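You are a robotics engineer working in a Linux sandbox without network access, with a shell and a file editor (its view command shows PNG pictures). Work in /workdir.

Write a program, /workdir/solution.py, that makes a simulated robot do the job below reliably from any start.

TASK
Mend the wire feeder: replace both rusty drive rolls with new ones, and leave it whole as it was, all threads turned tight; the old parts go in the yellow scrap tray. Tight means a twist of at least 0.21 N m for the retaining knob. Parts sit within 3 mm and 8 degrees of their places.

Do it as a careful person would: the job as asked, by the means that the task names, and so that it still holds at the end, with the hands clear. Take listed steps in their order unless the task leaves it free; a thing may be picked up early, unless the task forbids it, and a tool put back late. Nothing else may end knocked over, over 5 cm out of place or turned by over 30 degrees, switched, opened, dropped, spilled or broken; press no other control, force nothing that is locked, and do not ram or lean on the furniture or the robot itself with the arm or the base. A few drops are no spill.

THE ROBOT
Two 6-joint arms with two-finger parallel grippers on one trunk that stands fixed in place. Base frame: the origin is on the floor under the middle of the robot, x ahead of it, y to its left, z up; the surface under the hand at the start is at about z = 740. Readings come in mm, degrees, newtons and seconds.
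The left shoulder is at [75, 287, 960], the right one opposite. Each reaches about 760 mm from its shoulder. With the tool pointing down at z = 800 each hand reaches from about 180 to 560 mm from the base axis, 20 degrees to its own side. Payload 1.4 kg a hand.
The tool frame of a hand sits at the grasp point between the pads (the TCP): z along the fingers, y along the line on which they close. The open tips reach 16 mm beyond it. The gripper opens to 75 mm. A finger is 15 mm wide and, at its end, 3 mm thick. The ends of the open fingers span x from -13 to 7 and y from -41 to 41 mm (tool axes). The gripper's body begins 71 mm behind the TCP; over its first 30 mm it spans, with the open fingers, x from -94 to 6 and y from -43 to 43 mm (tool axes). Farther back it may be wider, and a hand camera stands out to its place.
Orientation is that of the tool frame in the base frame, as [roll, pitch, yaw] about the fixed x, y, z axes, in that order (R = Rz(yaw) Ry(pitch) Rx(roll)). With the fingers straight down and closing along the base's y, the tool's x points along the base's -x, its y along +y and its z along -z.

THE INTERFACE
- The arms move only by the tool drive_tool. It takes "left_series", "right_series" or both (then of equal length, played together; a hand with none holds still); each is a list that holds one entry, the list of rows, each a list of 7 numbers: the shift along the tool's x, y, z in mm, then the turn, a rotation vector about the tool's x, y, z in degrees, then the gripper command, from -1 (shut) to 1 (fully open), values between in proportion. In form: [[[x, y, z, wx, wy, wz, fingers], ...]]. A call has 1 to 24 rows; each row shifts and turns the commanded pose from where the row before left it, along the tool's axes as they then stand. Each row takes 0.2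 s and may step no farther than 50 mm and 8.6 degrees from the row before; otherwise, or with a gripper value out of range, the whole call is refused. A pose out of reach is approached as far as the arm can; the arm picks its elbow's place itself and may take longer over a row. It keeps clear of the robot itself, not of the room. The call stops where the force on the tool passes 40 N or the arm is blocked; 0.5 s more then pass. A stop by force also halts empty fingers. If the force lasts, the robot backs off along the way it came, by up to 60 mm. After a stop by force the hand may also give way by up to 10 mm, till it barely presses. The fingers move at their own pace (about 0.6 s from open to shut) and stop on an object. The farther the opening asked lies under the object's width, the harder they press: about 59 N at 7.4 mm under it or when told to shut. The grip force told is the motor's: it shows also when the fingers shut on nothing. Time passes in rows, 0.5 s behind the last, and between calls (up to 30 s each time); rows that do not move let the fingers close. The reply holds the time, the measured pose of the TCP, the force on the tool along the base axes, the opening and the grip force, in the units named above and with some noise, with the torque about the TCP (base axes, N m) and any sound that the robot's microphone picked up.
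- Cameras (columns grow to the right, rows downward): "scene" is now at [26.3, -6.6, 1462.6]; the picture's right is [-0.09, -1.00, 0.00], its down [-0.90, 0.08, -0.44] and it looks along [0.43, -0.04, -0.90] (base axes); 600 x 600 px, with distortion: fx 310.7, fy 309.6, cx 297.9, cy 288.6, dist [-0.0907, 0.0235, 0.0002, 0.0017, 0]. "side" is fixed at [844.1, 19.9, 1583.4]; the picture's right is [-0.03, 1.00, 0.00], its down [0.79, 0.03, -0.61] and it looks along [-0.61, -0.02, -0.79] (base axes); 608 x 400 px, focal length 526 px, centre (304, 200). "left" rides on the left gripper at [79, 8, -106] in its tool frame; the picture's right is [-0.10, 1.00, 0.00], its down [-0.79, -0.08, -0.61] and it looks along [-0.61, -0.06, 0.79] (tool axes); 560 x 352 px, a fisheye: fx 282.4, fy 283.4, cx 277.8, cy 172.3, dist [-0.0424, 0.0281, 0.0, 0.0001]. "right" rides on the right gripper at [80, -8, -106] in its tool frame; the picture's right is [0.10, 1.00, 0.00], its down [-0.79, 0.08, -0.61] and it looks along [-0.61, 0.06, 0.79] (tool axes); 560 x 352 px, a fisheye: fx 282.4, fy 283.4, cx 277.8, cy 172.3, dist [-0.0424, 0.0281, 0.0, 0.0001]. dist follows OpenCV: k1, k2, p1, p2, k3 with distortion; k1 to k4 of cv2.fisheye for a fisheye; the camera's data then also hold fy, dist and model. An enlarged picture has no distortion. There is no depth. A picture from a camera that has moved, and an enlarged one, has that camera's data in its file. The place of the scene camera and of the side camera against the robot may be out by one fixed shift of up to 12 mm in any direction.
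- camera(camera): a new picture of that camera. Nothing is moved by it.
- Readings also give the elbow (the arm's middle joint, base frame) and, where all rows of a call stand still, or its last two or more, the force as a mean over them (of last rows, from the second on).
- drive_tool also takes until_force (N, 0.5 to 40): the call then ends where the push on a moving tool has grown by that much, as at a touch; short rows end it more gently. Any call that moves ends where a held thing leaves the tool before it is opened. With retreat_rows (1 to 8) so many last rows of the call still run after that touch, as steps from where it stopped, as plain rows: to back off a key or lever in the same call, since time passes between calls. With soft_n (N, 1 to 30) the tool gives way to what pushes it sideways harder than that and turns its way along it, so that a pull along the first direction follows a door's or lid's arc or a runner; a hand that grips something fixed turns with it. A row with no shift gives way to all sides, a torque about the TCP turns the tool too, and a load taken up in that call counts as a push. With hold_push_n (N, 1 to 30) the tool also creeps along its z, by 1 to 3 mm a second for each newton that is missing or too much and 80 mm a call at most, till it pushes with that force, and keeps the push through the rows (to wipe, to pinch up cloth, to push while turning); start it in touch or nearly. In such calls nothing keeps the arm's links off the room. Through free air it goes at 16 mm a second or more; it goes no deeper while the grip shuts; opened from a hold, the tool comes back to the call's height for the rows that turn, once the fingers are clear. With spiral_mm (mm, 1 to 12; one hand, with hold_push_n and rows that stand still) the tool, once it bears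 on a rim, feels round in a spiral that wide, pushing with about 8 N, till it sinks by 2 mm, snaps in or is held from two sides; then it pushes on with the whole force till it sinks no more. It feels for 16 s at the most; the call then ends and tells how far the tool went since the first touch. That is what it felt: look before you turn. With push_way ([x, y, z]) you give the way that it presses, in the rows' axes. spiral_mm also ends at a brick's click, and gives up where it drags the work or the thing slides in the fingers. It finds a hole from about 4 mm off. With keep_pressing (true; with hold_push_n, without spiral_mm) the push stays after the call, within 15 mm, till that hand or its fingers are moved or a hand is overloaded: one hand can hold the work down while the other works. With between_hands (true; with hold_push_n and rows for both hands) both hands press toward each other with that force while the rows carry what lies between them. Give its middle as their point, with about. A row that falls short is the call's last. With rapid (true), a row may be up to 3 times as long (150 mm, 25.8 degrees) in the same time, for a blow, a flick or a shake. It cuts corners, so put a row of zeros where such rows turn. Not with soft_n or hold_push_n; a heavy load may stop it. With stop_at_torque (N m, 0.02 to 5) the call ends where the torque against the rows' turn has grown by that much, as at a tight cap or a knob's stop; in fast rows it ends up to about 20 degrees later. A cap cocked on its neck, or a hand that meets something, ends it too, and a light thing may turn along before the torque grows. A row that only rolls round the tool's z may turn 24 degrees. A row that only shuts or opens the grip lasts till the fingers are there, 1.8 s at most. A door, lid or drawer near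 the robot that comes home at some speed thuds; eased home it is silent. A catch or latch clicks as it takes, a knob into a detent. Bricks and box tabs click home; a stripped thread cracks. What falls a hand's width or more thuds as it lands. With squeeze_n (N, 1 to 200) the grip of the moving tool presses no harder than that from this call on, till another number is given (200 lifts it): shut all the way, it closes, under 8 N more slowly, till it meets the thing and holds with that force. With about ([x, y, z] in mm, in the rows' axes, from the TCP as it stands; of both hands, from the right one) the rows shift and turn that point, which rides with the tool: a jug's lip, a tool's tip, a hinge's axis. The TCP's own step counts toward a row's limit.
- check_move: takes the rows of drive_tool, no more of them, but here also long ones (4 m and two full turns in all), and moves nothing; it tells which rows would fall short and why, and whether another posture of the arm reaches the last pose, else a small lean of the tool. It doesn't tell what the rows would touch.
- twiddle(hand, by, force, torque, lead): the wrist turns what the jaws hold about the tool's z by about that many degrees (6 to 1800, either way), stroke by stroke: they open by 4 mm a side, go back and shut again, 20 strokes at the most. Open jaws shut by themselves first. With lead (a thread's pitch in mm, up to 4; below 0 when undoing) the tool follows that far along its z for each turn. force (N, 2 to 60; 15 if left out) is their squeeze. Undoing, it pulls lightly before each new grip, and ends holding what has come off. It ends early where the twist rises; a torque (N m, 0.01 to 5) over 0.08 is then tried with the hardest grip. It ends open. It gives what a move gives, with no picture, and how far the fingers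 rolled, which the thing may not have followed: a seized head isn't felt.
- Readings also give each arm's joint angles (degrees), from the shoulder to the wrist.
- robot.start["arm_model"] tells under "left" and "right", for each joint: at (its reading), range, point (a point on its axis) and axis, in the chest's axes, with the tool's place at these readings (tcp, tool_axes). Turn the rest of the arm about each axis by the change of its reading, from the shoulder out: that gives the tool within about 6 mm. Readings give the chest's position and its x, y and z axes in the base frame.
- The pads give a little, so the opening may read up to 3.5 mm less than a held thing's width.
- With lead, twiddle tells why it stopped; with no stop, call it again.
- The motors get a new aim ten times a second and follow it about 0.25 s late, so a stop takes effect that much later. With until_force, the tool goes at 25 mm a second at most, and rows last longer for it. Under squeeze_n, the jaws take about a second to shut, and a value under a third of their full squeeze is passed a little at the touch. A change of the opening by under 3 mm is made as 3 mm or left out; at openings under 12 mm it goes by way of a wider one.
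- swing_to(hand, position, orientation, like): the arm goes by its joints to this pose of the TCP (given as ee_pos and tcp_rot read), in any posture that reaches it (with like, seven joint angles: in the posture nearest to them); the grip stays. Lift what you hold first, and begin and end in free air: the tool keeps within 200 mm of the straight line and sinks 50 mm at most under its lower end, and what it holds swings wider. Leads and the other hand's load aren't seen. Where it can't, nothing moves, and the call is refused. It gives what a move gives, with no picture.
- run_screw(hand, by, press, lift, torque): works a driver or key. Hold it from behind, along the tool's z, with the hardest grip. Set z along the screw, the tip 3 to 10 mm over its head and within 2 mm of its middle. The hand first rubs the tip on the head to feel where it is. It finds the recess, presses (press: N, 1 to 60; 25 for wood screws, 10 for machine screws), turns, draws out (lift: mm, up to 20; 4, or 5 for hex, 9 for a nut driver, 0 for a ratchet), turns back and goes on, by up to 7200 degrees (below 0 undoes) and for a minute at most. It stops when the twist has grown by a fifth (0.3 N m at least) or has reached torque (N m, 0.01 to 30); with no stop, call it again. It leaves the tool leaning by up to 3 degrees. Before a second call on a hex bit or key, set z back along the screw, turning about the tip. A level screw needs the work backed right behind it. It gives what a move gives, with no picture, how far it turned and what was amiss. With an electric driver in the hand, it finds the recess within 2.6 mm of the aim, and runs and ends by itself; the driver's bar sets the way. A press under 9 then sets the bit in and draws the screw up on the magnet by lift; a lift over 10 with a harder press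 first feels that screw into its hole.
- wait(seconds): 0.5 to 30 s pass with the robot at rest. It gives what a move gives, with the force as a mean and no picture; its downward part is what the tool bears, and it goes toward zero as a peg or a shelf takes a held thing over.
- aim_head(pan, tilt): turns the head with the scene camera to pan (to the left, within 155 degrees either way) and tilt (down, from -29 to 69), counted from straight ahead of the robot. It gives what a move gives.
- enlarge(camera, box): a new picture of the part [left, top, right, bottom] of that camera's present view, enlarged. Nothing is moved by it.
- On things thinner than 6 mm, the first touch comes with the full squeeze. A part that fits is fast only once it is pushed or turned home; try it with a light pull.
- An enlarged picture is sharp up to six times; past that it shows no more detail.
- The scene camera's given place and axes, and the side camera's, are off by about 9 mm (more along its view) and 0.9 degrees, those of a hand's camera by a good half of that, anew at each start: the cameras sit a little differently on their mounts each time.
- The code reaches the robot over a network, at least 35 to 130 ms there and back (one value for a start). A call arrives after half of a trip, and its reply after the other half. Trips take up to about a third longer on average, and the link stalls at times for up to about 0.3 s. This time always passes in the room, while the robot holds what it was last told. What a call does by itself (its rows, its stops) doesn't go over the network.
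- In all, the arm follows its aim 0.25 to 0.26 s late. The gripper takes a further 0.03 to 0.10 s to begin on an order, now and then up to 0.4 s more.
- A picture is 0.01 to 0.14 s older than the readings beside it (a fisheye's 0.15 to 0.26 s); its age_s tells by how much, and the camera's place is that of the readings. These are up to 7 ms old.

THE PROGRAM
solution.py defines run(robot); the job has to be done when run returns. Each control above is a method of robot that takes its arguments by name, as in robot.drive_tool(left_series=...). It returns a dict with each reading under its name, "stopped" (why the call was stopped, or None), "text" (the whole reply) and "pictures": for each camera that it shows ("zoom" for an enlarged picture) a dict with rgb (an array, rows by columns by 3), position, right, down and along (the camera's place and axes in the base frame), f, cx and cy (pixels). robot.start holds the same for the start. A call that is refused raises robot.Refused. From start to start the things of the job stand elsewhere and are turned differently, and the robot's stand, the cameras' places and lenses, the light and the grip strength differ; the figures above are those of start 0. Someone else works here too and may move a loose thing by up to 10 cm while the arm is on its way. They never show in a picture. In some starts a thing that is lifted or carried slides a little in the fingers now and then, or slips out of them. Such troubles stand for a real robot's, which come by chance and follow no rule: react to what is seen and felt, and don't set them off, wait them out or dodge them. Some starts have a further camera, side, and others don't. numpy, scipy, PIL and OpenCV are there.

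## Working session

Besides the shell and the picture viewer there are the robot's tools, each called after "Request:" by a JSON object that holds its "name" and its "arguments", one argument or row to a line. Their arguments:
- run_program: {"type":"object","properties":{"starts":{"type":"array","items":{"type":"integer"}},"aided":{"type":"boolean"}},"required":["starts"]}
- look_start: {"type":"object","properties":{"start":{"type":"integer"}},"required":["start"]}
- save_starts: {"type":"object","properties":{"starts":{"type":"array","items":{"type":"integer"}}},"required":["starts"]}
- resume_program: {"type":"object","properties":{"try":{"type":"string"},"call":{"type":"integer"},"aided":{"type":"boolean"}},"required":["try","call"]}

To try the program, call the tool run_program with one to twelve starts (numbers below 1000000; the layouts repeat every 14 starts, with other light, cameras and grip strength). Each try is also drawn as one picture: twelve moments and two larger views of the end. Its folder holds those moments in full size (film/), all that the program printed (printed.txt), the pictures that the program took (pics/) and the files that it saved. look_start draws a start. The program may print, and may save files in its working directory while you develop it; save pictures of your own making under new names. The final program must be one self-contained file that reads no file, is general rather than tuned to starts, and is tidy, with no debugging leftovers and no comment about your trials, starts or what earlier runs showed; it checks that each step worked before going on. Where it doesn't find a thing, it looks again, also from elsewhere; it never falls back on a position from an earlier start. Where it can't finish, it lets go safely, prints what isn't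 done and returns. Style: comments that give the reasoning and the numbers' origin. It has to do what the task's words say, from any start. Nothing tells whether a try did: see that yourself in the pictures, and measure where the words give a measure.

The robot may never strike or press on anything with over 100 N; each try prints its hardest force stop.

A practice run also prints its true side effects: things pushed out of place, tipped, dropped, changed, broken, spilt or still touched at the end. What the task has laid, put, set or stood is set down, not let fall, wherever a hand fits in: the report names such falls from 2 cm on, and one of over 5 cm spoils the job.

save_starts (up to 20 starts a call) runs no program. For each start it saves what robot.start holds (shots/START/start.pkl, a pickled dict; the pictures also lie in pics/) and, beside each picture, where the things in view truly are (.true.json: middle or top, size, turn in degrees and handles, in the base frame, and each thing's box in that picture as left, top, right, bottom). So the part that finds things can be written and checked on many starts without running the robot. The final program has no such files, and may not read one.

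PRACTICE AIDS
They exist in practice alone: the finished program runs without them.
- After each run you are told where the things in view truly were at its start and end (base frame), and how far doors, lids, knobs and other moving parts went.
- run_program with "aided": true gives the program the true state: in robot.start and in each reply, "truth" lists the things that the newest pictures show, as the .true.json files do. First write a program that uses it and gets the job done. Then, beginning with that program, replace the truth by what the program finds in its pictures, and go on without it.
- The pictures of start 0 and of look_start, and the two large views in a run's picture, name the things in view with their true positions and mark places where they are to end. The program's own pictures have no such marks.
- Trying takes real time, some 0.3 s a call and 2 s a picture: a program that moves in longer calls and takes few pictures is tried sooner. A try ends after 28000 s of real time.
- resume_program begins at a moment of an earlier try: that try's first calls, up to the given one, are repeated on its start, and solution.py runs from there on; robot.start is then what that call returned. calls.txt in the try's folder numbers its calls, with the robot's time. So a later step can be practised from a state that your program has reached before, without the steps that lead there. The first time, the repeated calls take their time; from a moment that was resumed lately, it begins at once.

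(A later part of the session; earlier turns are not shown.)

```bash
cd /workdir; wc -l src/*.py dev/*.py; cat src/10_geometry.py src/20_shapes.py
```

```text
   111 src/10_geometry.py
   179 src/20_shapes.py
   196 src/30_vision.py
    96 src/35_table.py
   228 src/40_arm.py
   124 src/45_hand.py
   166 src/50_bench.py
   169 src/60_job.py
    49 dev/ba0.py
    25 dev/ba1.py
    62 dev/ba2.py
    37 dev/ba3.py
    40 dev/base0.py
    16 dev/e1.py
    41 dev/e2.py
    21 dev/e3.py
    77 dev/e4.py
    19 dev/e5.py
     8 dev/e6.py
    21 dev/fing.py
    46 dev/fing2.py
    59 dev/hooks.py
    48 dev/hooks2.py
    20 dev/kin.py
     3 dev/lib.py
    11 dev/lib2.py
    14 dev/mont.py
    48 dev/sim.py
    15 dev/t1.py
    14 dev/t10.py
    20 dev/t11.py
    33 dev/t12.py
    14 dev/t13.py
    19 dev/t14.py
    15 dev/t15.py
    30 dev/t16.py
    19 dev/t17.py
    19 dev/t2.py
     6 dev/t3.py
     6 dev/t4.py
    18 dev/t5.py
    10 dev/t6.py
     8 dev/t7.py
    15 dev/t8.py
    13 dev/t9.py
   130 dev/trk.py
   129 dev/v1.py
  2467 total
import cv2
import numpy as np

inv = np.linalg.inv
norm = np.linalg.norm
UP = np.array([0.0, 0, 1])


class Setback(Exception):
    """A step didn't work out; the job takes stock and goes on from what it then sees."""


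# ---------------------------------------------------------------- geometry
# Poses are 4 x 4 matrices; lengths are in mm and angles in degrees.

def rot(vector):
    return cv2.Rodrigues(np.radians(np.asarray(vector, float)))[0]


def rotvec(R):
    return np.degrees(cv2.Rodrigues(np.ascontiguousarray(R))[0].ravel())


def pose(R=np.eye(3), p=(0, 0, 0)):
    T = np.eye(4)
    T[:3, :3], T[:3, 3] = R, p
    return T


def shift(x=0.0, y=0.0, z=0.0):
    return pose(p=(x, y, z))


def spin(angle):
    return pose(rot((0, 0, angle)))


def squared(axes, origin):
    """The pose with these three axes, whose figures come rounded."""
    U, _, Vt = np.linalg.svd(np.array(axes, float).T)
    return pose(U @ Vt, origin)


def apply(T, points):
    return np.asarray(points, float) @ T[:3, :3].T + T[:3, 3]


def gap(A, B):
    """The shift and the turn, in base axes, that take pose A to pose B."""
    return np.r_[B[:3, 3] - A[:3, 3], rotvec(B[:3, :3] @ A[:3, :3].T)]


def nudged(T, step):
    """The inverse of gap: T, shifted and turned about its own origin."""
    return pose(rot(step[3:]) @ T[:3, :3], T[:3, 3] + step[:3])


def wrap(angle, period=360.0):
    return (angle + period / 2) % period - period / 2


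def heading(T):
    return np.degrees(np.arctan2(T[1, 0], T[0, 0]))


def lean(T):
    """The angle between a pose's z axis and the vertical."""
    return np.degrees(np.arccos(np.clip(T[2, 2], -1, 1)))


def upright(T):
    return shift(*T[:3, 3]) @ spin(heading(T))


def line(A, B):
    """Poses at most 25 mm apart on the straight way from A to B."""
    step = gap(A, B)
    n = int(norm(step[:3]) / 25) + 1
    return [nudged(A, step * (i + 1) / n) for i in range(n)]


def aim(yaw, tilt):
    """A tool orientation. At (0, 0) the fingers point down and the hand's camera
    is on the robot's side; tilt swings the tips away from the camera's side
    about the closing axis, so the pads stay upright."""
    return pose(rot((0, 0, yaw)) @ rot((0, -tilt, 0)) @ np.diag([-1.0, 1, -1]))


def circle(x, y, radius, n=48, phase=0.0):
    a = np.radians(phase) + np.arange(n) * 2 * np.pi / n
    return np.c_[x + radius * np.cos(a), y + radius * np.sin(a)]


def rect(x0, x1, y0, y1):
    y0, y1 = sorted((y0, y1))
    return np.array([[x0, y0], [x1, y0], [x1, y1], [x0, y1]], float)


def steps(span, step):
    """Values step apart from -span to span, with 0 among them."""
    return np.arange(-(span // step), span // step + 1) * float(step)


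def lattice(x=(0,), y=(0,), z=(0,)):
    return np.stack(np.meshgrid(x, y, z, indexing='ij'), -1).reshape(-1, 3).astype(float)


def raised(outline, z):
    return np.c_[outline, np.full(len(outline), float(z))]


# ---------------------------------------------------------------- shapes

# What a surface looks like. PLAIN things only hide others.
DARK, RED, PLATE, STEEL, RUST, PLAIN = range(1, 7)


class Shape:
    """Prisms (outline, bottom, top, skin) along z, and points on their edges.

    Each point knows its edge's direction and the two faces that meet there, which
    tells from where it is seen. A clockwise outline is a hole.
    """

    def __init__(self, prisms, spacing):
        self.prisms, rows = prisms, []

        def add(points, *columns):
            rows.append(np.hstack([points] + [np.ones((len(points), 1)) * c for c in columns]))

        for outline, bottom, top, skin in prisms:
            if skin in (RED, PLAIN):
                continue
            sides = np.roll(outline, -1, 0) - outline
            lengths = norm(sides, axis=1)
            along = raised(sides / lengths[:, None], 0)
            outward = np.cross(along, UP)
            counts = np.maximum(1, np.round(lengths / spacing)).astype(int)
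            k = np.repeat(np.arange(len(outline)), counts)
            shares = np.concatenate([(np.arange(n) + 0.5) / n for n in counts])
            rim = outline[k] + sides[k] * shares[:, None]
            add(raised(rim, top), along[k], UP, outward[k], [skin, True])
            add(raised(rim, bottom), along[k], -UP, outward[k], [skin, True])
            for z in np.linspace(bottom, top, int((top - bottom) / spacing) + 1)[1:-1]:
                add(raised(outline, z), UP, np.roll(outward, 1, 0), outward, [skin, False])
        rows = np.vstack(rows)
        self.points, self.along, self.face, self.other = (rows[:, i:i + 3] for i in (0, 3, 6, 9))
        self.skin, self.rim = rows[:, 12].astype(int), rows[:, 13] > 0

    def facing(self, eye):
        to_eye = eye - self.points
        return (to_eye * self.face).sum(1) > 0, (to_eye * self.other).sum(1) > 0


class Fixture(Shape):
    """A shape seen from above, known by its outlines and the colours on their two sides."""

    # For the skin inside and the skin outside: the mix of red, green and blue that rises outward.
    CONTRASTS = {(DARK, PLATE): (0, 1, 0), (PLATE, RED): (1, -1, 0), (STEEL, DARK): (0, -1, 0),
                 (RUST, PLATE): (-1, 1, 0), (RUST, DARK): (-1, 1, 0)}

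    def edges(self, view, T):
        """The edge points that show at pose T, with their pixels, normals and colour mixes."""
        one, other = self.facing(inv(T)[:3, 3])
        k = np.flatnonzero(one != other)
        pixels, normals = view.across(T, self.points[k], self.along[k])
        outward = view.pixels(apply(T, self.points[k] + 0.1 * (self.face[k] + self.other[k]))) - pixels
        normals *= np.sign((outward * normals).sum(1))[:, None]
        probes = pixels + np.array([-1.5, 2, 3.5])[:, None, None] * normals
        inside, near, far = sample(view.paint(T, self.prisms), probes, cv2.INTER_NEAREST)
        mix = np.zeros((len(k), 3))
        for (a, b), colour in self.CONTRASTS.items():
            mix[(self.skin[k] == a) & (inside == a) & (near == b) & (far == b)] = colour
        use = mix.any(1)
        return self.points[k[use]], pixels[use], normals[use], mix[use]

    def match(self, view, T, reach):
        points, pixels, normals, mix = view.in_sight(self.edges(view, T))
        offset, found = peaks((slopes(view.smooth, pixels, normals, reach) * mix[:, None]).sum(2), 2.5)
        return points, pixels + offset[:, None] * normals, normals, found


class Part(Shape):
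    """A loose part, about round, with its bore as the last prism. It is known by all
    its edges, whatever their colour: steel mirrors the room, and anything may lie behind.

    period is the turn after which it looks the same. The pads hold it at the yaw flats,
    where the opening reads width; the tool's point pad is then on its axis, and the
    finger tips reach down to tips.
    """

    def __init__(self, name, prisms, period, flats, width, pad, tips):
        super().__init__(prisms, 1.2)
        self.name, self.period, self.flats = name, period, flats
        self.width, self.pad, self.tips = width, np.array(pad, float), tips
        self.radius, self.half = norm(self.points[:, :2], axis=1).max(), self.points[:, 2].max()
        self.hull = np.vstack([raised(circle(0, 0, self.radius, 16), z) for z in (-self.half, self.half)])

    def grasp(self, yaw, tilt):
        """The tool's pose, in the part's axes, that holds it upright."""
        T = aim(yaw, tilt) @ shift(*-self.pad)
        return shift(z=self.tips - apply(T, FINGER_EDGE)[:, 2].min()) @ T

    def edges(self, view, T):
        eye = inv(T)[:3, 3]
        one, other = self.facing(eye)
        k = np.flatnonzero(np.where(self.rim, one | other, one != other))
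        # An edge is hidden if its line of sight runs through the part.
        rays = eye - self.points[k]
        rays /= norm(rays, axis=1)[:, None]
        probes = self.points[k] + np.array([0, 1, 2, 4, 7, 11, 16])[:, None, None] * rays
        radius, z = norm(probes[..., :2], axis=2), probes[..., 2]
        solid = np.any([(z > bottom) & (z < top) & (radius < norm(outline, axis=1).min() - 0.3)
                        for outline, bottom, top, _ in self.prisms[:-1]], axis=0)
        k = k[~(solid & (radius > norm(self.prisms[-1][0][0]))).any(0)]
        return (self.points[k], *view.across(T, self.points[k], self.along[k]))

    def match(self, view, T, reach):
        points, pixels, normals = view.in_sight(self.edges(view, T))
        offset, found = peaks(norm(slopes(view.even, pixels, normals, reach), axis=2), 1.2)
        return points, pixels + offset[:, None] * normals, normals, found


# ---------------------------------------------------------------- dimensions
# All were fitted to close-up pictures from many sides, to about 0.2 mm. Places are in
# the feeder's frame: the origin is on the table, midway under the two shafts; x runs
# from the feeder's front to its back, y to the left.

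TABLE_Z = 740.0                 # in the robot's base frame, as the task gives it
SHAFT_Y = 34.0
PLATE_TOP, HEX_TOP, STUD_TOP = 58.0, 82.3, 92.0
ROLL_SEAT, KNOB_SEAT = 77.0, 95.0       # the heights of the parts' middles when fitted
PITCH = 1.25                    # M8, right-handed; the knob is off after 6 turns
TRAY_SIZE, TRAY_FLOOR, TRAY_RIM = (150.0, 130.0), 4.0, 30.0
LEAFLET_TOP = 265.0


def cog(x, y, teeth, root, tip, phase):
    """A gear's outline. A tooth takes 0.72 of the pitch at its foot and 0.26 at its crest."""
    a = np.radians(phase + (np.arange(teeth)[:, None] + [-.36, -.13, .13, .36]).ravel() * 360 / teeth)
    return np.c_[x, y] + np.tile([root, tip, tip, root], teeth)[:, None] * np.c_[np.cos(a), np.sin(a)]


def feeder_prisms():
    """The feeder without rolls and knobs."""
    prisms = [(rect(-61, 102, -122, 122), 0, 52, RED),                  # body
              (rect(-53.1, 94.4, -104.9, 104.9), 56.5, 57, PLATE),      # plate, as its rounded edge shows
              (rect(-6, 46, -154, -122), 0, 50, PLAIN),                 # torch socket
              (rect(-46, -20, -146, 146), 0, 6, PLAIN),                 # feet
              (cog(-21, 0, 16, 15.1, 17.95, 2.8), 58.9, 66.1, DARK)]    # pinion
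    for y, half in ((0, 3.75), (90, 6.75), (-90, 6.75)):                # wire guides and their tubes
        prisms += [(rect(14.85, 26.2, y - half, y + half), 58.4, 80.7, DARK),
                   (rect(18, 23, y - half - 7, y + half + 7), 74, 79.7, PLAIN)]
    for side in (1, -1):
        y = side * SHAFT_Y
        lever = apply(shift(48.9, side * 88) @ spin(side * -52), raised(rect(-10, 47, -8, 8), 0))[:, :2]
        prisms += [(cog(0, y, 22, 21.55, 24.4, 10.2), 58.9, 66.1, DARK),
                   (circle(0, y, 14, 24), 66.1, 71, STEEL),             # the roll's seat
                   (circle(0, y, 10.2, 6, 30), 71, HEX_TOP, PLAIN),
                   (circle(0, y, 4.3, 8), HEX_TOP, STUD_TOP, PLAIN),
                   (lever, 58, 70.2, PLATE),                            # the idler's lever, pivot and roll
                   (circle(48.9, side * 88, 5, 12), 70.2, 72.4, DARK),
                   (circle(77.5, side * 51.3, 16.5, 16), 60, 82, PLAIN)]
    return prisms


def knob_outline():
    a = np.arange(64) * np.pi / 32
    return (13.95 + np.cos(8 * a))[:, None] * np.c_[np.cos(a), np.sin(a)]


# The outline of a finger as its hand's camera sees it, in tool axes, with y counted
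# outward from the pad: down the slanting back, across the tip and up the front.
FINGER_EDGE = np.array([[-47.4, 2, -31.5], [-17.6, 0, 1.3], [-5.1, 0, 15.4], [5, 0, 15.3],
                        [5.9, 2.6, 16], [6, 7.5, -12.1], [5.9, 20.7, -43.5]])

# Its sections: z, x from and to, and the thickness.
FINGER = np.array([[16, -5, 6, 3], [-13, -32, 6, 8.5], [-44, -62, 6, 21], [-57, -94, 7, 28]])

# The bore is 0.4 mm wider all round than the shaft, and turns 5 degrees either way on it.
ROLL = Part('roll', [(circle(0, 0, 19.37), -4.5, 6, STEEL), (circle(0, 0, 20), 2.8, 5.4, STEEL),
                     (circle(0, 0, 20), -1.15, 1.15, STEEL), (circle(0, 0, 20), -5.4, -2.8, STEEL),
                     (circle(0, 0, 10.66, 6, 30)[::-1], -6, 6, STEEL)],
            period=60, flats=None, width=39.2, pad=(-1.5, 0, 11), tips=-5)
# Each pad bears on two of the eight lobes, so the knob can't rock in the grip.
KNOB = Part('knob', [(knob_outline(), -3.7, 11.7, DARK), (circle(0, 0, 12.45, 32), -12, -1, STEEL),
                     (circle(0, 0, 4.45, 24)[::-1], -12, 11.7, DARK)],
            period=45, flats=22.5, width=27, pad=(-3, 0, 8), tips=-5)
```

```bash
cd /workdir; cat src/30_vision.py src/35_table.py
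```

```text
# ---------------------------------------------------------------- pictures

def camera_pose(picture):
    return squared([picture['right'], picture['down'], picture['along']], picture['position'])


def project(lens, Q):
    """The pixels of points given in a camera's axes, through that camera's lens."""
    xy = Q[..., :2] / np.maximum(Q[..., 2:], 1e-3)
    if 'dist' in lens:
        k, r2 = lens['dist'], np.minimum((xy ** 2).sum(-1, keepdims=True), 1e4) + 1e-12
        if lens.get('model') == 'fisheye':
            a = np.arctan(np.sqrt(r2))
            xy = xy * a * (1 + a ** 2 * (k[0] + a ** 2 * (k[1] + a ** 2 * (k[2] + a ** 2 * k[3])))) / np.sqrt(r2)
        else:
            xy = (xy * (1 + r2 * (k[0] + r2 * (k[1] + r2 * k[4])) + 2 * (xy @ [k[3], k[2]])[..., None])
                  + r2 * [k[3], k[2]])
    # Pixel centres lie at whole numbers in OpenCV, at halves in the camera's data.
    return xy * [lens['f'], lens.get('fy', lens['f'])] + [lens['cx'] - 0.5, lens['cy'] - 0.5]


def sample(image, pixels, how=cv2.INTER_LINEAR):
    if not pixels.size:
        return np.zeros(pixels.shape[:2] + image.shape[2:], image.dtype)
    pixels = np.clip(pixels, -1e4, 1e4).astype(np.float32)
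    return cv2.remap(image, pixels[..., 0], pixels[..., 1], how, borderMode=cv2.BORDER_REPLICATE)


class View:
    """A picture, with the place of its camera and of whatever blocks its sight."""

    def __init__(self, picture, place, blockers=()):
        self.lens, self.place = picture, place
        self.rgb = np.ascontiguousarray(picture['rgb'])
        self.smooth = cv2.GaussianBlur(self.rgb.astype(np.float32), (0, 0), 0.8)
        self.even = 60 * np.log(self.smooth + 25)       # edges on black count as much as those on grey
        self.size = np.array(self.rgb.shape[1::-1])
        self.blocked = np.zeros(self.rgb.shape[:2], np.uint8)
        for corners in blockers:
            cv2.fillConvexPoly(self.blocked, cv2.convexHull(self.fixed(corners)), 1, shift=3)

    def pixels(self, Q):
        return project(self.lens, Q)

    def fixed(self, Q):
        """Pixels in eighths, as OpenCV's drawing takes them."""
        return np.clip(self.pixels(Q) * 8, -1e6, 1e6).round().astype(np.int32)

    def clear(self, pixels):
        """Which of these pixels are in the picture and not blocked."""
        column, row = np.moveaxis(np.clip(pixels.round(), 0, self.size - 1).astype(int), -1, 0)
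        return (self.blocked[row, column] == 0) & (pixels > 4).all(-1) & (pixels < self.size - 5).all(-1)

    def in_sight(self, edges):
        use = self.clear(edges[1])
        return [column[use] for column in edges]

    def edge_maps(self, slack):
        """For each of eight directions: how surely an edge across it lies within slack pixels."""
        dx, dy = (cv2.Sobel(self.even, -1, *order, scale=1 / 8) for order in ((1, 0), (0, 1)))
        angle = 0.5 * np.arctan2(2 * (dx * dy).sum(2), (dx * dx - dy * dy).sum(2))
        strength = np.clip(np.sqrt((dx * dx + dy * dy).sum(2)) / 2.5 - 0.4, 0, 1)
        disc = cv2.getStructuringElement(cv2.MORPH_ELLIPSE, (2 * slack + 1,) * 2)
        maps = np.array([cv2.blur(cv2.dilate(strength * np.clip(
            1.8 - abs(wrap(angle * 8 / np.pi - way, 8)) * 1.5, 0, 1), disc), (slack | 1,) * 2) for way in range(8)])
        # What can't be seen speaks neither for a pose nor against it.
        maps[:, self.blocked > 0] = maps[:, [0, -1]] = maps[:, :, [0, -1]] = 0.3
        return maps

    def across(self, T, points, along):
        """The pixels of edge points at pose T (in the camera's axes), and the unit normals there."""
        pixels = self.pixels(apply(T, points))
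        d = self.pixels(apply(T, points + 0.1 * along)) - pixels
        return pixels, d[:, ::-1] * [-1, 1] / np.maximum(norm(d, axis=1), 1e-9)[:, None]

    def paint(self, T, prisms):
        """The skin that each pixel should show; low and far prisms are painted first."""
        skins, eye = np.zeros_like(self.blocked), inv(T)[:3, 3]
        for outline, bottom, top, skin in sorted(prisms, key=lambda p: (p[2], -norm(p[0].mean(0) - eye[:2]))):
            low, high = (self.fixed(apply(T, raised(outline, z))) for z in (bottom, top))
            for wall in np.stack([low, np.roll(low, -1, 0), np.roll(high, -1, 0), high], 1):
                cv2.fillConvexPoly(skins, wall, skin, shift=3)
            cv2.fillPoly(skins, [high], skin, shift=3)
        return skins


def slopes(image, pixels, normals, reach):
    """The image's slope along each normal, every half pixel out to reach either way."""
    s = np.arange(-reach - 1.5, reach + 1.6, 0.5)
    lines = pixels[:, None] + s[:, None] * normals[:, None]
    aside = normals[:, None, ::-1] * [1.5, -1.5]
    values = sum(sample(image, lines + k * aside) for k in (-1, 0, 1)) / 3
    return (values[:, 4:] - values[:, :-4]) / 2


def peaks(strength, least):
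    """Where each row of slopes peaks, in pixels from its middle, and whether it is a real edge."""
    s = (np.arange(strength.shape[1]) - strength.shape[1] // 2) / 2
    i, j = 1 + (strength * (1 - 0.3 * (s / s[-1]) ** 2))[:, 1:-1].argmax(1), np.arange(len(strength))
    a, b, c = strength[j, i - 1], strength[j, i], strength[j, i + 1]
    found = (b > least) & (b > np.maximum(a, c) - 0.12 * least)
    return s[i] + 0.25 * np.clip((c - a) / np.maximum(2 * b - a - c, 1e-9), -2, 2), found


def fit(view, shape, T, reaches, doubt):
    """Moves a shape's pose T, in the camera's axes, till its edges lie on the picture's.

    Edges are sought ever nearer by reaches (pixels). The pose is taken to be out by about
    doubt, along and about its own axes. Returns it with the share of the edge points
    that are within a pixel.
    """
    prior, stiffness = T, 1 / np.square(doubt)
    for reach in reaches:
        points, targets, normals, found = shape.match(view, T, reach)
        if found.sum() < 20:
            return T, 0.0
        scale = max(reach / 2.5, 0.7)
        for _ in range(3):
            Q = apply(T, points)
            miss = ((targets - view.pixels(Q)) * normals).sum(1)
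            G = view.lens['f'] / Q[:, 2:] * np.c_[normals, -(normals * Q[:, :2]).sum(1) / Q[:, 2]] @ T[:3, :3]
            J = np.c_[G, np.radians(np.cross(points, G))]
            weight = found / (1 + (miss / scale) ** 2) ** 2 / scale ** 2      # strays count for little
            step = np.linalg.solve(J.T @ (weight[:, None] * J) + np.diag(stiffness),
                                   J.T @ (weight * miss) + stiffness * gap(np.eye(4), inv(T) @ prior))
            T = T @ pose(rot(step[3:]), step[:3])
    return T, float(np.mean(found & (abs(miss) < 1)))


def search(view, shape, guesses, shifts, step, doubt, tries=5):
    """The best pose of a shape among all guesses, each moved by all shifts (step mm apart).

    A quick score, how much edge of the right direction lies near the shape's edge points,
    picks a few unlike poses; the one that then fits best is returned, with its share.
    Poses are in the frame that the view's place is in.
    """
    to_camera = inv(view.place)
    shifts = shifts @ to_camera[:3, :3].T
    guesses = [to_camera @ T for T in guesses]
    slack = int(np.ceil(0.6 * step * view.lens['f'] / norm(apply(guesses[0], shape.points.mean(0)))))
    maps = view.edge_maps(slack)
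    scores = np.zeros((len(guesses), len(shifts)))
    for i, T in enumerate(guesses):
        points, _, normals = shape.edges(view, T)[:3]
        if len(points):
            k = np.linspace(0, len(points) - 1, 120).astype(int)
            way = np.round(np.arctan2(normals[k, 1], normals[k, 0]) * 8 / np.pi).astype(int) % 8
            pixels = view.pixels(apply(T, points[k]) + shifts[:, None])
            column, row = np.clip(pixels.round(), 0, view.size - 1).astype(int).transpose(2, 0, 1)
            scores[i] = maps[way, row, column].mean(1)
    results = []
    for _ in range(tries):
        i, j = np.unravel_index(scores.argmax(), scores.shape)
        reaches = np.geomspace(max(1.5 * slack, 3), 2, 5).round()
        results.append(fit(view, shape, shift(*shifts[j]) @ guesses[i], reaches, doubt))
        alike = np.array([norm(gap(guesses[i], T)) < 8 for T in guesses])
        scores[np.ix_(alike, norm(shifts - shifts[j], axis=1) < 2.2 * step)] = -1
    T, share = max(results, key=lambda result: result[1])
    return view.place @ T, share


class Eye:
    """A camera. Its place, like all that it finds, is in the feeder's frame."""

    def __init__(self, robot, name):
        self.robot, self.name, self.lens = robot, name, robot.start['pictures'][name]

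    def blockers(self):
        """Convex blocks, in the camera's axes, that are in its way."""
        return []

    def enlarge(self, point, size):
        """An enlarged picture, size raw pixels wide, around a point in the camera's axes."""
        # The enlargement is square, as wide as its box; a flat box lets it come nearer the edge.
        half = np.array([size / 2, size / 8])
        middle = np.clip(project(self.lens, np.array(point, float)), half, self.lens['rgb'].shape[1::-1] - half)
        box = [int(round(v)) for v in (*(middle - half), *(middle + half))]
        return self.robot.enlarge(camera=self.name, box=box)['pictures']['zoom']

    def look(self, point=None, radius=None):
        """The whole picture, or an enlargement that holds a ball around a point."""
        if point is None:
            picture = self.robot.camera(camera=self.name)['pictures'][self.name]
        else:
            point = apply(inv(self.place), point)
            picture = self.enlarge(point, np.clip(2 * radius / norm(point) * self.lens['f'], 95, 280))
        return View(picture, self.place, self.blockers())

    def find(self, part, near, span):
        """The pose of a part that stands within span mm of near, or None."""
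        view = self.look(near[:3, 3], part.radius + span + 10)
        step = max(0.8, span / 14)
        guesses = [near @ spin(turn) for turn in steps(part.period / 2, 7.5)]
        shifts = lattice(steps(span, step), steps(span, step), steps(min(span, 8), 3 * step))
        T, share = search(view, part, guesses, shifts, step, (5, 5, 5, 1, 1, 10))
        return T if share > 0.5 else None
# ---------------------------------------------------------------- the table from above

CELL = 2.0
XS, YS = steps(400, CELL), steps(700, CELL)


def cells(points):
    """The map's rows and columns at these places."""
    index = np.round((points[..., :2] - [XS[0], YS[0]]) / CELL)
    return np.clip(index, 0, [len(XS) - 1, len(YS) - 1]).astype(np.int32)


def disc(radius):
    return cv2.getStructuringElement(cv2.MORPH_ELLIPSE, (2 * int(round(radius / CELL)) + 1,) * 2)


class Map:
    """A picture redrawn from straight above, as if all in it lay at the height z."""

    def __init__(self, view, z):
        Q = apply(inv(view.place), lattice(XS, YS, [z])).reshape(len(XS), len(YS), 3)
        self.view, self.z, self.pixels = view, z, view.pixels(Q)
        self.seen = view.clear(self.pixels) & (Q[..., 2] > 0.3 * norm(Q, axis=2))
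        rgb = sample(view.smooth, self.pixels)
        light = rgb.sum(2)
        # Differences between the shares of red, green and blue, which shadows hardly change.
        tint = -np.diff(rgb, axis=2) / (light[..., None] + 30)
        self.red = tint[..., 0] > 0.24
        self.yellow = tint[..., 1] > 0.18
        self.brown = (tint.sum(2) > 0.12) & ~self.red & ~self.yellow
        # The cameras' casts differ, so the table's colour is taken from the picture itself.
        around = self.seen & ~self.yellow & (abs(XS[:, None]) < 150) & (abs(YS) < 450)
        table = np.median(np.c_[tint[around], light[around]], axis=0) if around.any() else np.zeros(3)
        self.odd = (norm(tint - table[:2], axis=2) > 0.045) & ~self.yellow
        self.dark = self.odd & ~self.brown & ~self.red & (light < 0.6 * table[2])
        # Whatever is wider than any part: the feeder, the leaflet, the floor.
        self.bulk = cv2.morphologyEx(self.odd.astype(np.uint8), cv2.MORPH_OPEN, disc(32)) > 0

    def covered(self, prisms, margin):
        """Where these prisms are in the picture, with a margin."""
        skins = sample(self.view.paint(inv(self.view.place), prisms), self.pixels, cv2.INTER_NEAREST)
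        return cv2.dilate(skins, disc(margin)) > 0

    def spots(self, mask, size, on, off, least):
        """The poses, best first, where mask is set on one band and not on another.

        The bands are given in mm outside the outline of a circle (size is its
        radius) or of a rectangle (size is its two sides).
        """
        mask = np.where(self.seen, mask, 0.4).astype(np.float32)
        is_round = np.isscalar(size)
        side = steps((size if is_round else norm(size) / 2) + 1.5 * max(*off, 0), CELL)
        turns, scores = [0] if is_round else np.arange(-90, 90, 3), []
        for turn in turns:
            uv = abs(apply(spin(-turn), lattice(side, side))[:, :2]).reshape(len(side), len(side), 2)
            outside = norm(uv, axis=2) - size if is_round else (uv - np.array(size) / 2).max(2)
            a, b = ((outside >= low) & (outside <= high) for low, high in (on, off))
            scores.append(cv2.filter2D(mask, -1, a / a.sum() - b / b.sum()))
        best, poses = np.max(scores, axis=0), []
        while best.max() > least and len(poses) < 20:
            i, j = np.unravel_index(best.argmax(), best.shape)
            turn = turns[np.argmax([score[i, j] for score in scores])]
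            poses.append(shift(XS[i], YS[j], self.z) @ spin(turn))
            cv2.circle(best, (int(j), int(i)), int(1.5 * np.max(size) / CELL), 0, -1)
        return poses


# ---------------------------------------------------------------- what a hand may run into

def finger_points(opening):
    sections = np.vstack([np.linspace(a, b, 6) for a, b in zip(FINGER, FINGER[1:])])
    return np.array([(x, sign * (opening / 2 + y), z) for z, back, front, thick in sections
                     for x in np.linspace(back, front, 8) for y in (0, thick) for sign in (1, -1)])


# In tool axes: the gripper's body as the task gives it, the wrist, and the camera on its stalk.
BODY = np.vstack([lattice(np.linspace(-94, 6, 8), np.linspace(-43, 43, 7), (-71, -105)),
                  lattice((-90, -50, -10), (-40, 0, 40), (-150, -220)),
                  lattice((72, 100), (-22, 0, 22), (-98, -128))])


class Obstacles:
    """The heights of everything on the table, grown by a margin; a hand that
    is free at a pose is also free all the way up from it."""

    def __init__(self, prisms, wall, margin):
        heights = wall * np.float32(LEAFLET_TOP)
        for outline, _, top, _ in sorted(prisms, key=lambda prism: prism[2]):
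            cv2.fillPoly(heights, [cells(outline)[:, ::-1].copy()], float(top))
        self.margin = margin
        self.near, self.far = cv2.dilate(heights, disc(margin)), cv2.dilate(heights, disc(margin + 8))

    def free(self, T, fingers):
        tips, body = apply(T, fingers), apply(T, BODY)
        return ((tips[:, 2] > self.near[tuple(cells(tips).T)] - 0.5).all()
                and (body[:, 2] > self.far[tuple(cells(body).T)] + self.margin + 6).all())
```

```bash
cd /workdir; cat src/40_arm.py src/45_hand.py
```

```text
# ---------------------------------------------------------------- the arms

# The tool's height on long ways: a held knob then passes 18 mm over a fitted one.
TRAVEL_Z = 145.0


class Chain:
    """One arm's kinematics, from the model that the robot gives at the start."""

    JOINTS = [0, 1, 3, 4, 5, 6]     # the third of the seven readings never moves

    def __init__(self, start, side):
        model, chest = start['arm_model'][side], np.array(start['chest position'])
        self.at, limits, points, axes = (
            np.array(model[key], float)[self.JOINTS] for key in ('at', 'range', 'point', 'axis'))
        self.points = points + chest
        self.axes = axes / norm(axes, axis=1)[:, None]
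        self.low, self.high = limits.T
        self.tool = squared(model['tool_axes'], model['tcp'] + chest)

    def forward(self, q):
        """The tool's pose, and how it changes per degree of each joint."""
        R, p, axes, points = np.eye(3), np.zeros(3), [], []
        for axis, point, angle in zip(self.axes, self.points, q - self.at):
            axes.append(R @ axis)
            points.append(R @ point + p)
            R = R @ rot(axis * angle)
            p = points[-1] - R @ point
        T = pose(R, p) @ self.tool
        return T, np.c_[np.radians(np.cross(axes, T[:3, 3] - points)), axes].T

    def inverse(self, T, q, low=-np.inf, high=np.inf):
        """The joints for pose T, near q. Where a joint is at low or high, the
        position is kept and the orientation gives way."""
        q, weight = np.array(q, float), np.array([1, 1, 1, .3, .3, .3])
        for _ in range(40):
            F, J = self.forward(q)
            J, miss = J * weight[:, None], gap(F, T) * weight
            step = np.linalg.solve(J.T @ J + 1e-4 * np.eye(6), J.T @ miss)
            ended = ((q <= low) & (step < 0)) | ((q >= high) & (step > 0))
            if ended.any():
                J[:, ended] = 0
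                step = np.linalg.solve(J.T @ J + 1e-4 * np.eye(6), J.T @ miss)
            size = abs(step).max()
            q = np.clip(q + step * min(1, 20 / max(size, 1e-9)), low, high)
            if size < 0.01:
                break
        return q

    def seed(self, T):
        """Joints to start the search from: the arm faces the pose, half
        stretched, and the last joint makes up the yaw."""
        x, y = T[:2, 3] - self.points[0, :2]
        bearing = np.degrees(np.arctan2(y, x))
        yaw = np.degrees(np.arctan2(-T[0, 1], T[1, 1]))
        first, last = self.axes[0] @ UP, -self.axes[5] @ self.tool[:3, 2]     # the arms are mirrored
        return np.clip([first * bearing, 40, 90, 50, 90, last * wrap(yaw - bearing)], self.low, self.high)


class Arm:
    """An arm that is told where its tool is truly to go.

    The joints read up to some degrees wrong. Each look at the feeder tells where
    the hand truly is, and a Kalman filter puts that down to six joint offsets
    and a shift of the arm's foot, so that it carries over to other postures.
    """

    # A joint rests this many degrees short of its command (measured by
    # reversing each joint in small steps).
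    STICTION = np.array([.22, .65, .35, .2, .28, .28])

    def __init__(self, robot, side):
        self.robot, self.side = robot, side
        self.chain = Chain(robot.start, side)
        self.base = shift(z=-TABLE_Z)   # the robot's base in the feeder's frame, once that is found
        self.errors = np.zeros(9)
        self.doubt = np.diag([1.0, 1, 1, 2, 2, 2, 12, 12, 5]) ** 2
        self.rest = np.zeros(6)         # what the latest look left unexplained
        self.opening = 75.0             # as commanded
        self.take(robot.start)
        self.command = self.reading

    def take(self, reply):
        def value(name):
            return np.array(reply[f'{self.side}_{name}'], float)
        roll, pitch, yaw = value('tcp_rot')
        self.reading = pose(rot((0, 0, yaw)) @ rot((0, pitch, 0)) @ rot((roll, 0, 0)), value('ee_pos'))
        self.q = self.chain.inverse(self.reading, value('joint angles')[Chain.JOINTS])
        self.force, self.torque = value('ft_force'), value('ft_torque')
        self.width = float(value('width'))

    def modelled(self, q):
        return shift(*self.errors[6:]) @ self.base @ self.chain.forward(q + self.errors[:6])[0]

    def placed(self, q):
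        """Where the tool truly is when the joints read q."""
        return nudged(self.modelled(q), self.rest)

    @property
    def now(self):
        return self.placed(self.q)

    def learn(self, T):
        """Takes in that the tool has been seen to be at T."""
        self.doubt += np.diag([.05] * 6 + [.3] * 3) ** 2
        J = self.chain.forward(self.q + self.errors[:6])[1]
        H = np.c_[np.kron(np.eye(2), self.base[:3, :3]) @ J, np.eye(6)[:, :3]]
        gain = self.doubt @ H.T @ inv(H @ self.doubt @ H.T + np.diag([.8] * 3 + [.25] * 3) ** 2)
        self.errors += gain @ gap(self.modelled(self.q), T)
        self.doubt -= gain @ H @ self.doubt
        self.rest = gap(self.modelled(self.q), T)

    def joints(self, T, near=None):
        """The readings at which the tool is truly at T, or as near as it gets."""
        chain, offsets = self.chain, self.errors[:6]
        T = inv(self.base) @ shift(*-self.errors[6:]) @ nudged(T, -self.rest)
        q = chain.seed(T) if near is None else near
        # 2 degrees are kept from each end, for the friction lead.
        return chain.inverse(T, q + offsets, chain.low + offsets + 2, chain.high + offsets - 2) - offsets

    def reaches(self, T, slack=0.5):
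        return abs(gap(self.placed(self.joints(T)), T)).max() < slack

    def send(self, steps, **options):
        """Plays (joints, opening) pairs as rows; None for the joints stands still."""
        for first in range(0, len(steps), 24):
            rows = []
            for q, self.opening in steps[first:first + 24]:
                row = np.zeros(6)
                if q is not None:
                    # The robot rounds a row to 0.1; unless that is followed
                    # here, its command and ours drift apart.
                    D = inv(self.command) @ self.chain.forward(q)[0]
                    row = np.r_[D[:3, 3], rotvec(D[:3, :3])].round(1)
                    self.command = self.command @ pose(rot(row[3:]), row[:3])
                rows.append([*row.tolist(), float(np.clip(self.opening / 37.5 - 1, -1, 1))])
            reply = self.robot.drive_tool(**{self.side + '_series': [rows]}, **options)
            self.take(reply)
            if reply['stopped']:
                self.command = self.reading
                raise Setback(f'the {self.side} hand was stopped: {reply["stopped"]}')

    def rows(self, way, pace, turn, lead=True):
        """Joint commands through the joint positions of way, at most pace mm
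        and turn degrees apart, each ahead by the friction it will meet."""
        out, last, ahead = [], self.chain.inverse(self.command, self.q), np.zeros(6)
        before = self.q
        for q in way:
            if lead:
                ahead = np.clip(ahead + (q - before) / 0.3, -1, 1)
            goal, before = q + ahead * self.STICTION, q
            poses = [self.chain.forward(last + (goal - last) * t)[0] for t in np.linspace(0, 1, 7)]
            gaps = np.array([gap(A, B) for A, B in zip(poses, poses[1:])])
            n = int(6 * max(norm(gaps[:, :3], axis=1).max() / pace, norm(gaps[:, 3:], axis=1).max() / turn)) + 1
            out += [last + (goal - last) * (i + 1) / n for i in range(n)]
            last = goal
        return out

    def through(self, poses, q=None):
        way = [self.q if q is None else q]
        for T in poses:
            way.append(self.joints(T, way[-1]))
        return way[1:]

    def move(self, T, pace=30, opening=None):
        """A straight move, for short ways."""
        self.play(self.rows(self.through(line(self.now, T)), pace, 8) + [None], opening)

    def travel(self, T, opening=None, rooms=()):
        """A long way: up to the travel height, across, and down to T. The way across
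        is straight, or bowed as far as it takes to be free in one of the rooms."""
        A, B = (shift(z=max(0, TRAVEL_Z - P[2, 3])) @ P for P in (self.now, T))
        up = self.through(line(self.now, A))
        down = self.through([T] + line(T, B), self.joints(T))[::-1]
        step, turn = gap(A, B)[:3], down[0] - up[-1]
        shares = np.linspace(0, 1, int(max(norm(step) / 30, abs(turn).max() / 15)) + 2)[1:-1]

        def across(bow):
            for share in shares:
                # The wrist goes evenly from one posture to the other, so it stays in its range.
                P = self.placed(up[-1] + share * turn)
                place = shift(*(A[:3, 3] + share * step + np.sin(np.pi * share) * np.array(bow)))
                yield place @ spin(self.bearing(place) - self.bearing(P)) @ pose(P[:3, :3])

        fingers = finger_points(opening or self.width)
        bows = [(x, 0, z) for z in (0, 50) for x in (0, -40, 40, -80, -120)]
        # 12 mm lower, for the arm's sag and what the fingers hold.
        free = (bow for room in rooms for bow in bows if all(room.free(shift(z=-12) @ P, fingers) for P in across(bow)))
        bow = next(free, None) if rooms else bows[0]
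        if bow is None:
            raise Setback(f'the {self.side} hand has no free way')
        self.play(self.rows(up + self.through(across(bow), up[-1]) + down, 35, 8) + [None], opening)
        if norm(gap(self.now, T)[:3]) > 20:
            raise Setback(f'the {self.side} hand was held up on its way')

    def station(self, x, y, z, yaw):
        """A pose in the robot's base frame, given for the left arm and mirrored for the right."""
        sign = 1 if self.side == 'left' else -1
        return self.base @ shift(x, sign * y, z) @ aim(sign * yaw, 0)

    def bearing(self, T):
        """The yaw at which the wrist is midway in its range at this place."""
        x, y = T[:2, 3] - apply(self.base, self.chain.points[0])[:2]
        return np.degrees(np.arctan2(y, x))

    def play(self, rows, opening=None, **options):
        opening = self.opening if opening is None else opening
        self.send([(q, opening) for q in rows], **options)

    def grip(self, opening):
        self.play([None, None], opening)

    def settle(self, T, within=0.5, height=1.0):
        """Creeps to T against the joints' friction; a joint that hasn't
        budged gets a little more each time."""
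        more = np.zeros(6)
        for _ in range(8):
            miss = gap(self.now, T)
            if norm(miss[:2]) < within and abs(miss[2]) < height and norm(miss[3:]) < 1:
                return True
            before, step = self.q, self.joints(T, self.q) - self.q
            way = np.sign(step) * (abs(step) > 0.06)
            more = np.where(more * way > 0, more, 0)
            self.play(self.rows([before + step + 0.85 * way * self.STICTION + more], 30, 8, lead=False))
            more = np.where(abs(self.q - before) < 0.05, more + 0.1 * way, 0)
        return False


OPEN = 12.0         # how much wider than a part the fingers go round it
HOVER = 35.0        # how far above its place a hand stops to look at a part


class FingerOutline:
    """The fingers' outlines in pictures at several openings, in the hand camera's given axes."""

    def __init__(self, views, to_camera):
        self.views, self.to_camera = views, to_camera

    def match(self, _, T, reach):
        counts = (16, 10, 6, 2, 16, 16)
        k = np.repeat(np.arange(len(counts)), counts)
        shares = np.concatenate([(np.arange(n) + 0.5) / n * 0.8 + 0.1 for n in counts])
        sides = np.diff(FINGER_EDGE, axis=0)[k]
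        columns = []
        for view, opening in self.views:
            for sign in (1, -1):
                points = (FINGER_EDGE[k] + shares[:, None] * sides + [0, opening / 2, 0]) * [1, sign, 1]
                points = apply(self.to_camera, points)
                along = -sign * sides * [1, sign, 1] @ self.to_camera[:3, :3].T / 30
                points, pixels, normals = view.in_sight((points, *view.across(T, points, along)))
                offset, found = peaks(slopes(view.smooth, pixels, normals, reach)[..., 1], 2.5)
                columns.append((points, pixels + offset[:, None] * normals, normals, found))
        return [np.concatenate(column) for column in zip(*columns)]


def finger_blocks(opening):
    """The corners of convex blocks, in tool axes, that hold the fingers with a little to spare."""
    sections = FINGER + (2, -3, 3, 2.5)
    return [np.array([(x, sign * (opening / 2 + y), z) for z, *xs, thick in pair for x in xs for y in (-1.5, thick)])
            for sign in (1, -1) for pair in zip(sections, sections[1:])]


class Hand(Arm, Eye):
    """An arm with its camera, and the thing that it holds."""

    def __init__(self, robot, side):
        Arm.__init__(self, robot, side)
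        Eye.__init__(self, robot, side)
        self.mount = inv(self.reading) @ camera_pose(self.lens)
        self.held = None
        self.load = None        # the held thing's pose in tool axes

    @property
    def place(self):
        return self.now @ self.mount

    def blockers(self):
        blocks = finger_blocks(self.width)
        if self.held:
            blocks.append(apply(self.load, self.held.part.hull * 1.15))
        return [apply(inv(self.mount), block) for block in blocks]

    def calibrate(self):
        """Finds how the camera sits on its mount, from the fingers at two openings."""
        views = []
        for opening in (68, 36):
            self.play([None] * 3, opening)
            views.append((View(self.enlarge((0, 0.14, 1), 200), None), self.width))
        # The task gives about 5 mm and 0.5 degrees, more along the view.
        T, share = fit(views[0][0], FingerOutline(views, inv(self.mount)), np.eye(4),
                       (45, 40, 30, 20, 15, 10, 8, 6, 4, 3, 2, 2), (4, 4, 7, .35, .35, .35))
        if share > 0.75:
            self.mount = self.mount @ inv(T)
        return share > 0.75

    def fix(self, feeder, span=0):
        """Finds the hand's true pose from a look at the feeder; it may be span mm out."""
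        view = self.look((0, np.clip(self.now[1, 3], -SHAFT_Y, SHAFT_Y), 65), 130)
        T, share = fit(view, feeder, inv(view.place), (8, 6, 4, 3, 2, 2), (20, 20, 20, 5, 5, 5))
        seen = view.place @ T
        if share < 0.7 or span:
            span = max(span, 12)
            guesses = [spin(yaw) for yaw in steps(span / 5, 2)]
            shifts = lattice(steps(span, 3), steps(span, 3), steps(span / 2, 6))
            seen, share = search(view, feeder, guesses, shifts, 4, (20, 20, 20, 5, 5, 5))
        if share > 0.6:
            self.learn(inv(seen) @ self.now)
        return share > 0.6

    def measure(self):
        """Finds how the held thing sits. Between the pads it can slide, and turn about
        the closing axis and about its own."""
        part = self.held.part
        view = View(self.look(apply(self.now, self.load[:3, 3]), part.radius + 14).lens, self.mount)
        for span, pitch, step in ((4, 5, 0.7), (14, 45, 1.2)):
            turns = steps(part.period / 2 if part.flats is None else 0, 7.5)
            guesses = [nudged(self.load @ spin(turn), np.array([0, 0, 0, 0, angle, 0]))
                       for angle in steps(pitch, 5) for turn in turns]
            T, share = search(view, part, guesses, lattice(x=steps(span, step), z=steps(span, step)),
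                              step, (3, 3, 3, 3, 3, 10))
            if share > 0.52:
                self.load = T
                return True
        return False

    @property
    def carried(self):
        """The held thing's pose."""
        return self.now @ self.load

    def tool_for(self, T):
        """The tool's pose that puts the held thing at T."""
        return T @ inv(self.load)

    def clasp(self, thing, T):
        """Shuts on a thing that stands at T, with the full squeeze."""
        self.held, self.load = thing, inv(self.now) @ T
        self.grip(thing.part.width - 8)
        self.check()

    def check(self):
        """Fingers that have closed further than the thing is wide have lost it."""
        if abs(self.width - self.held.part.width) > 3.5:
            raise Setback(f'the {self.held.name} is not in the {self.side} hand')

    def release(self):
        """Takes the push off, opens and rises clear."""
        thing, T = self.held, self.now
        self.play(self.rows([self.q], 30, 8, lead=False) + [None])
        self.grip(thing.part.width + OPEN)
        self.held = None
        self.move(shift(z=HOVER) @ T, 15)
```

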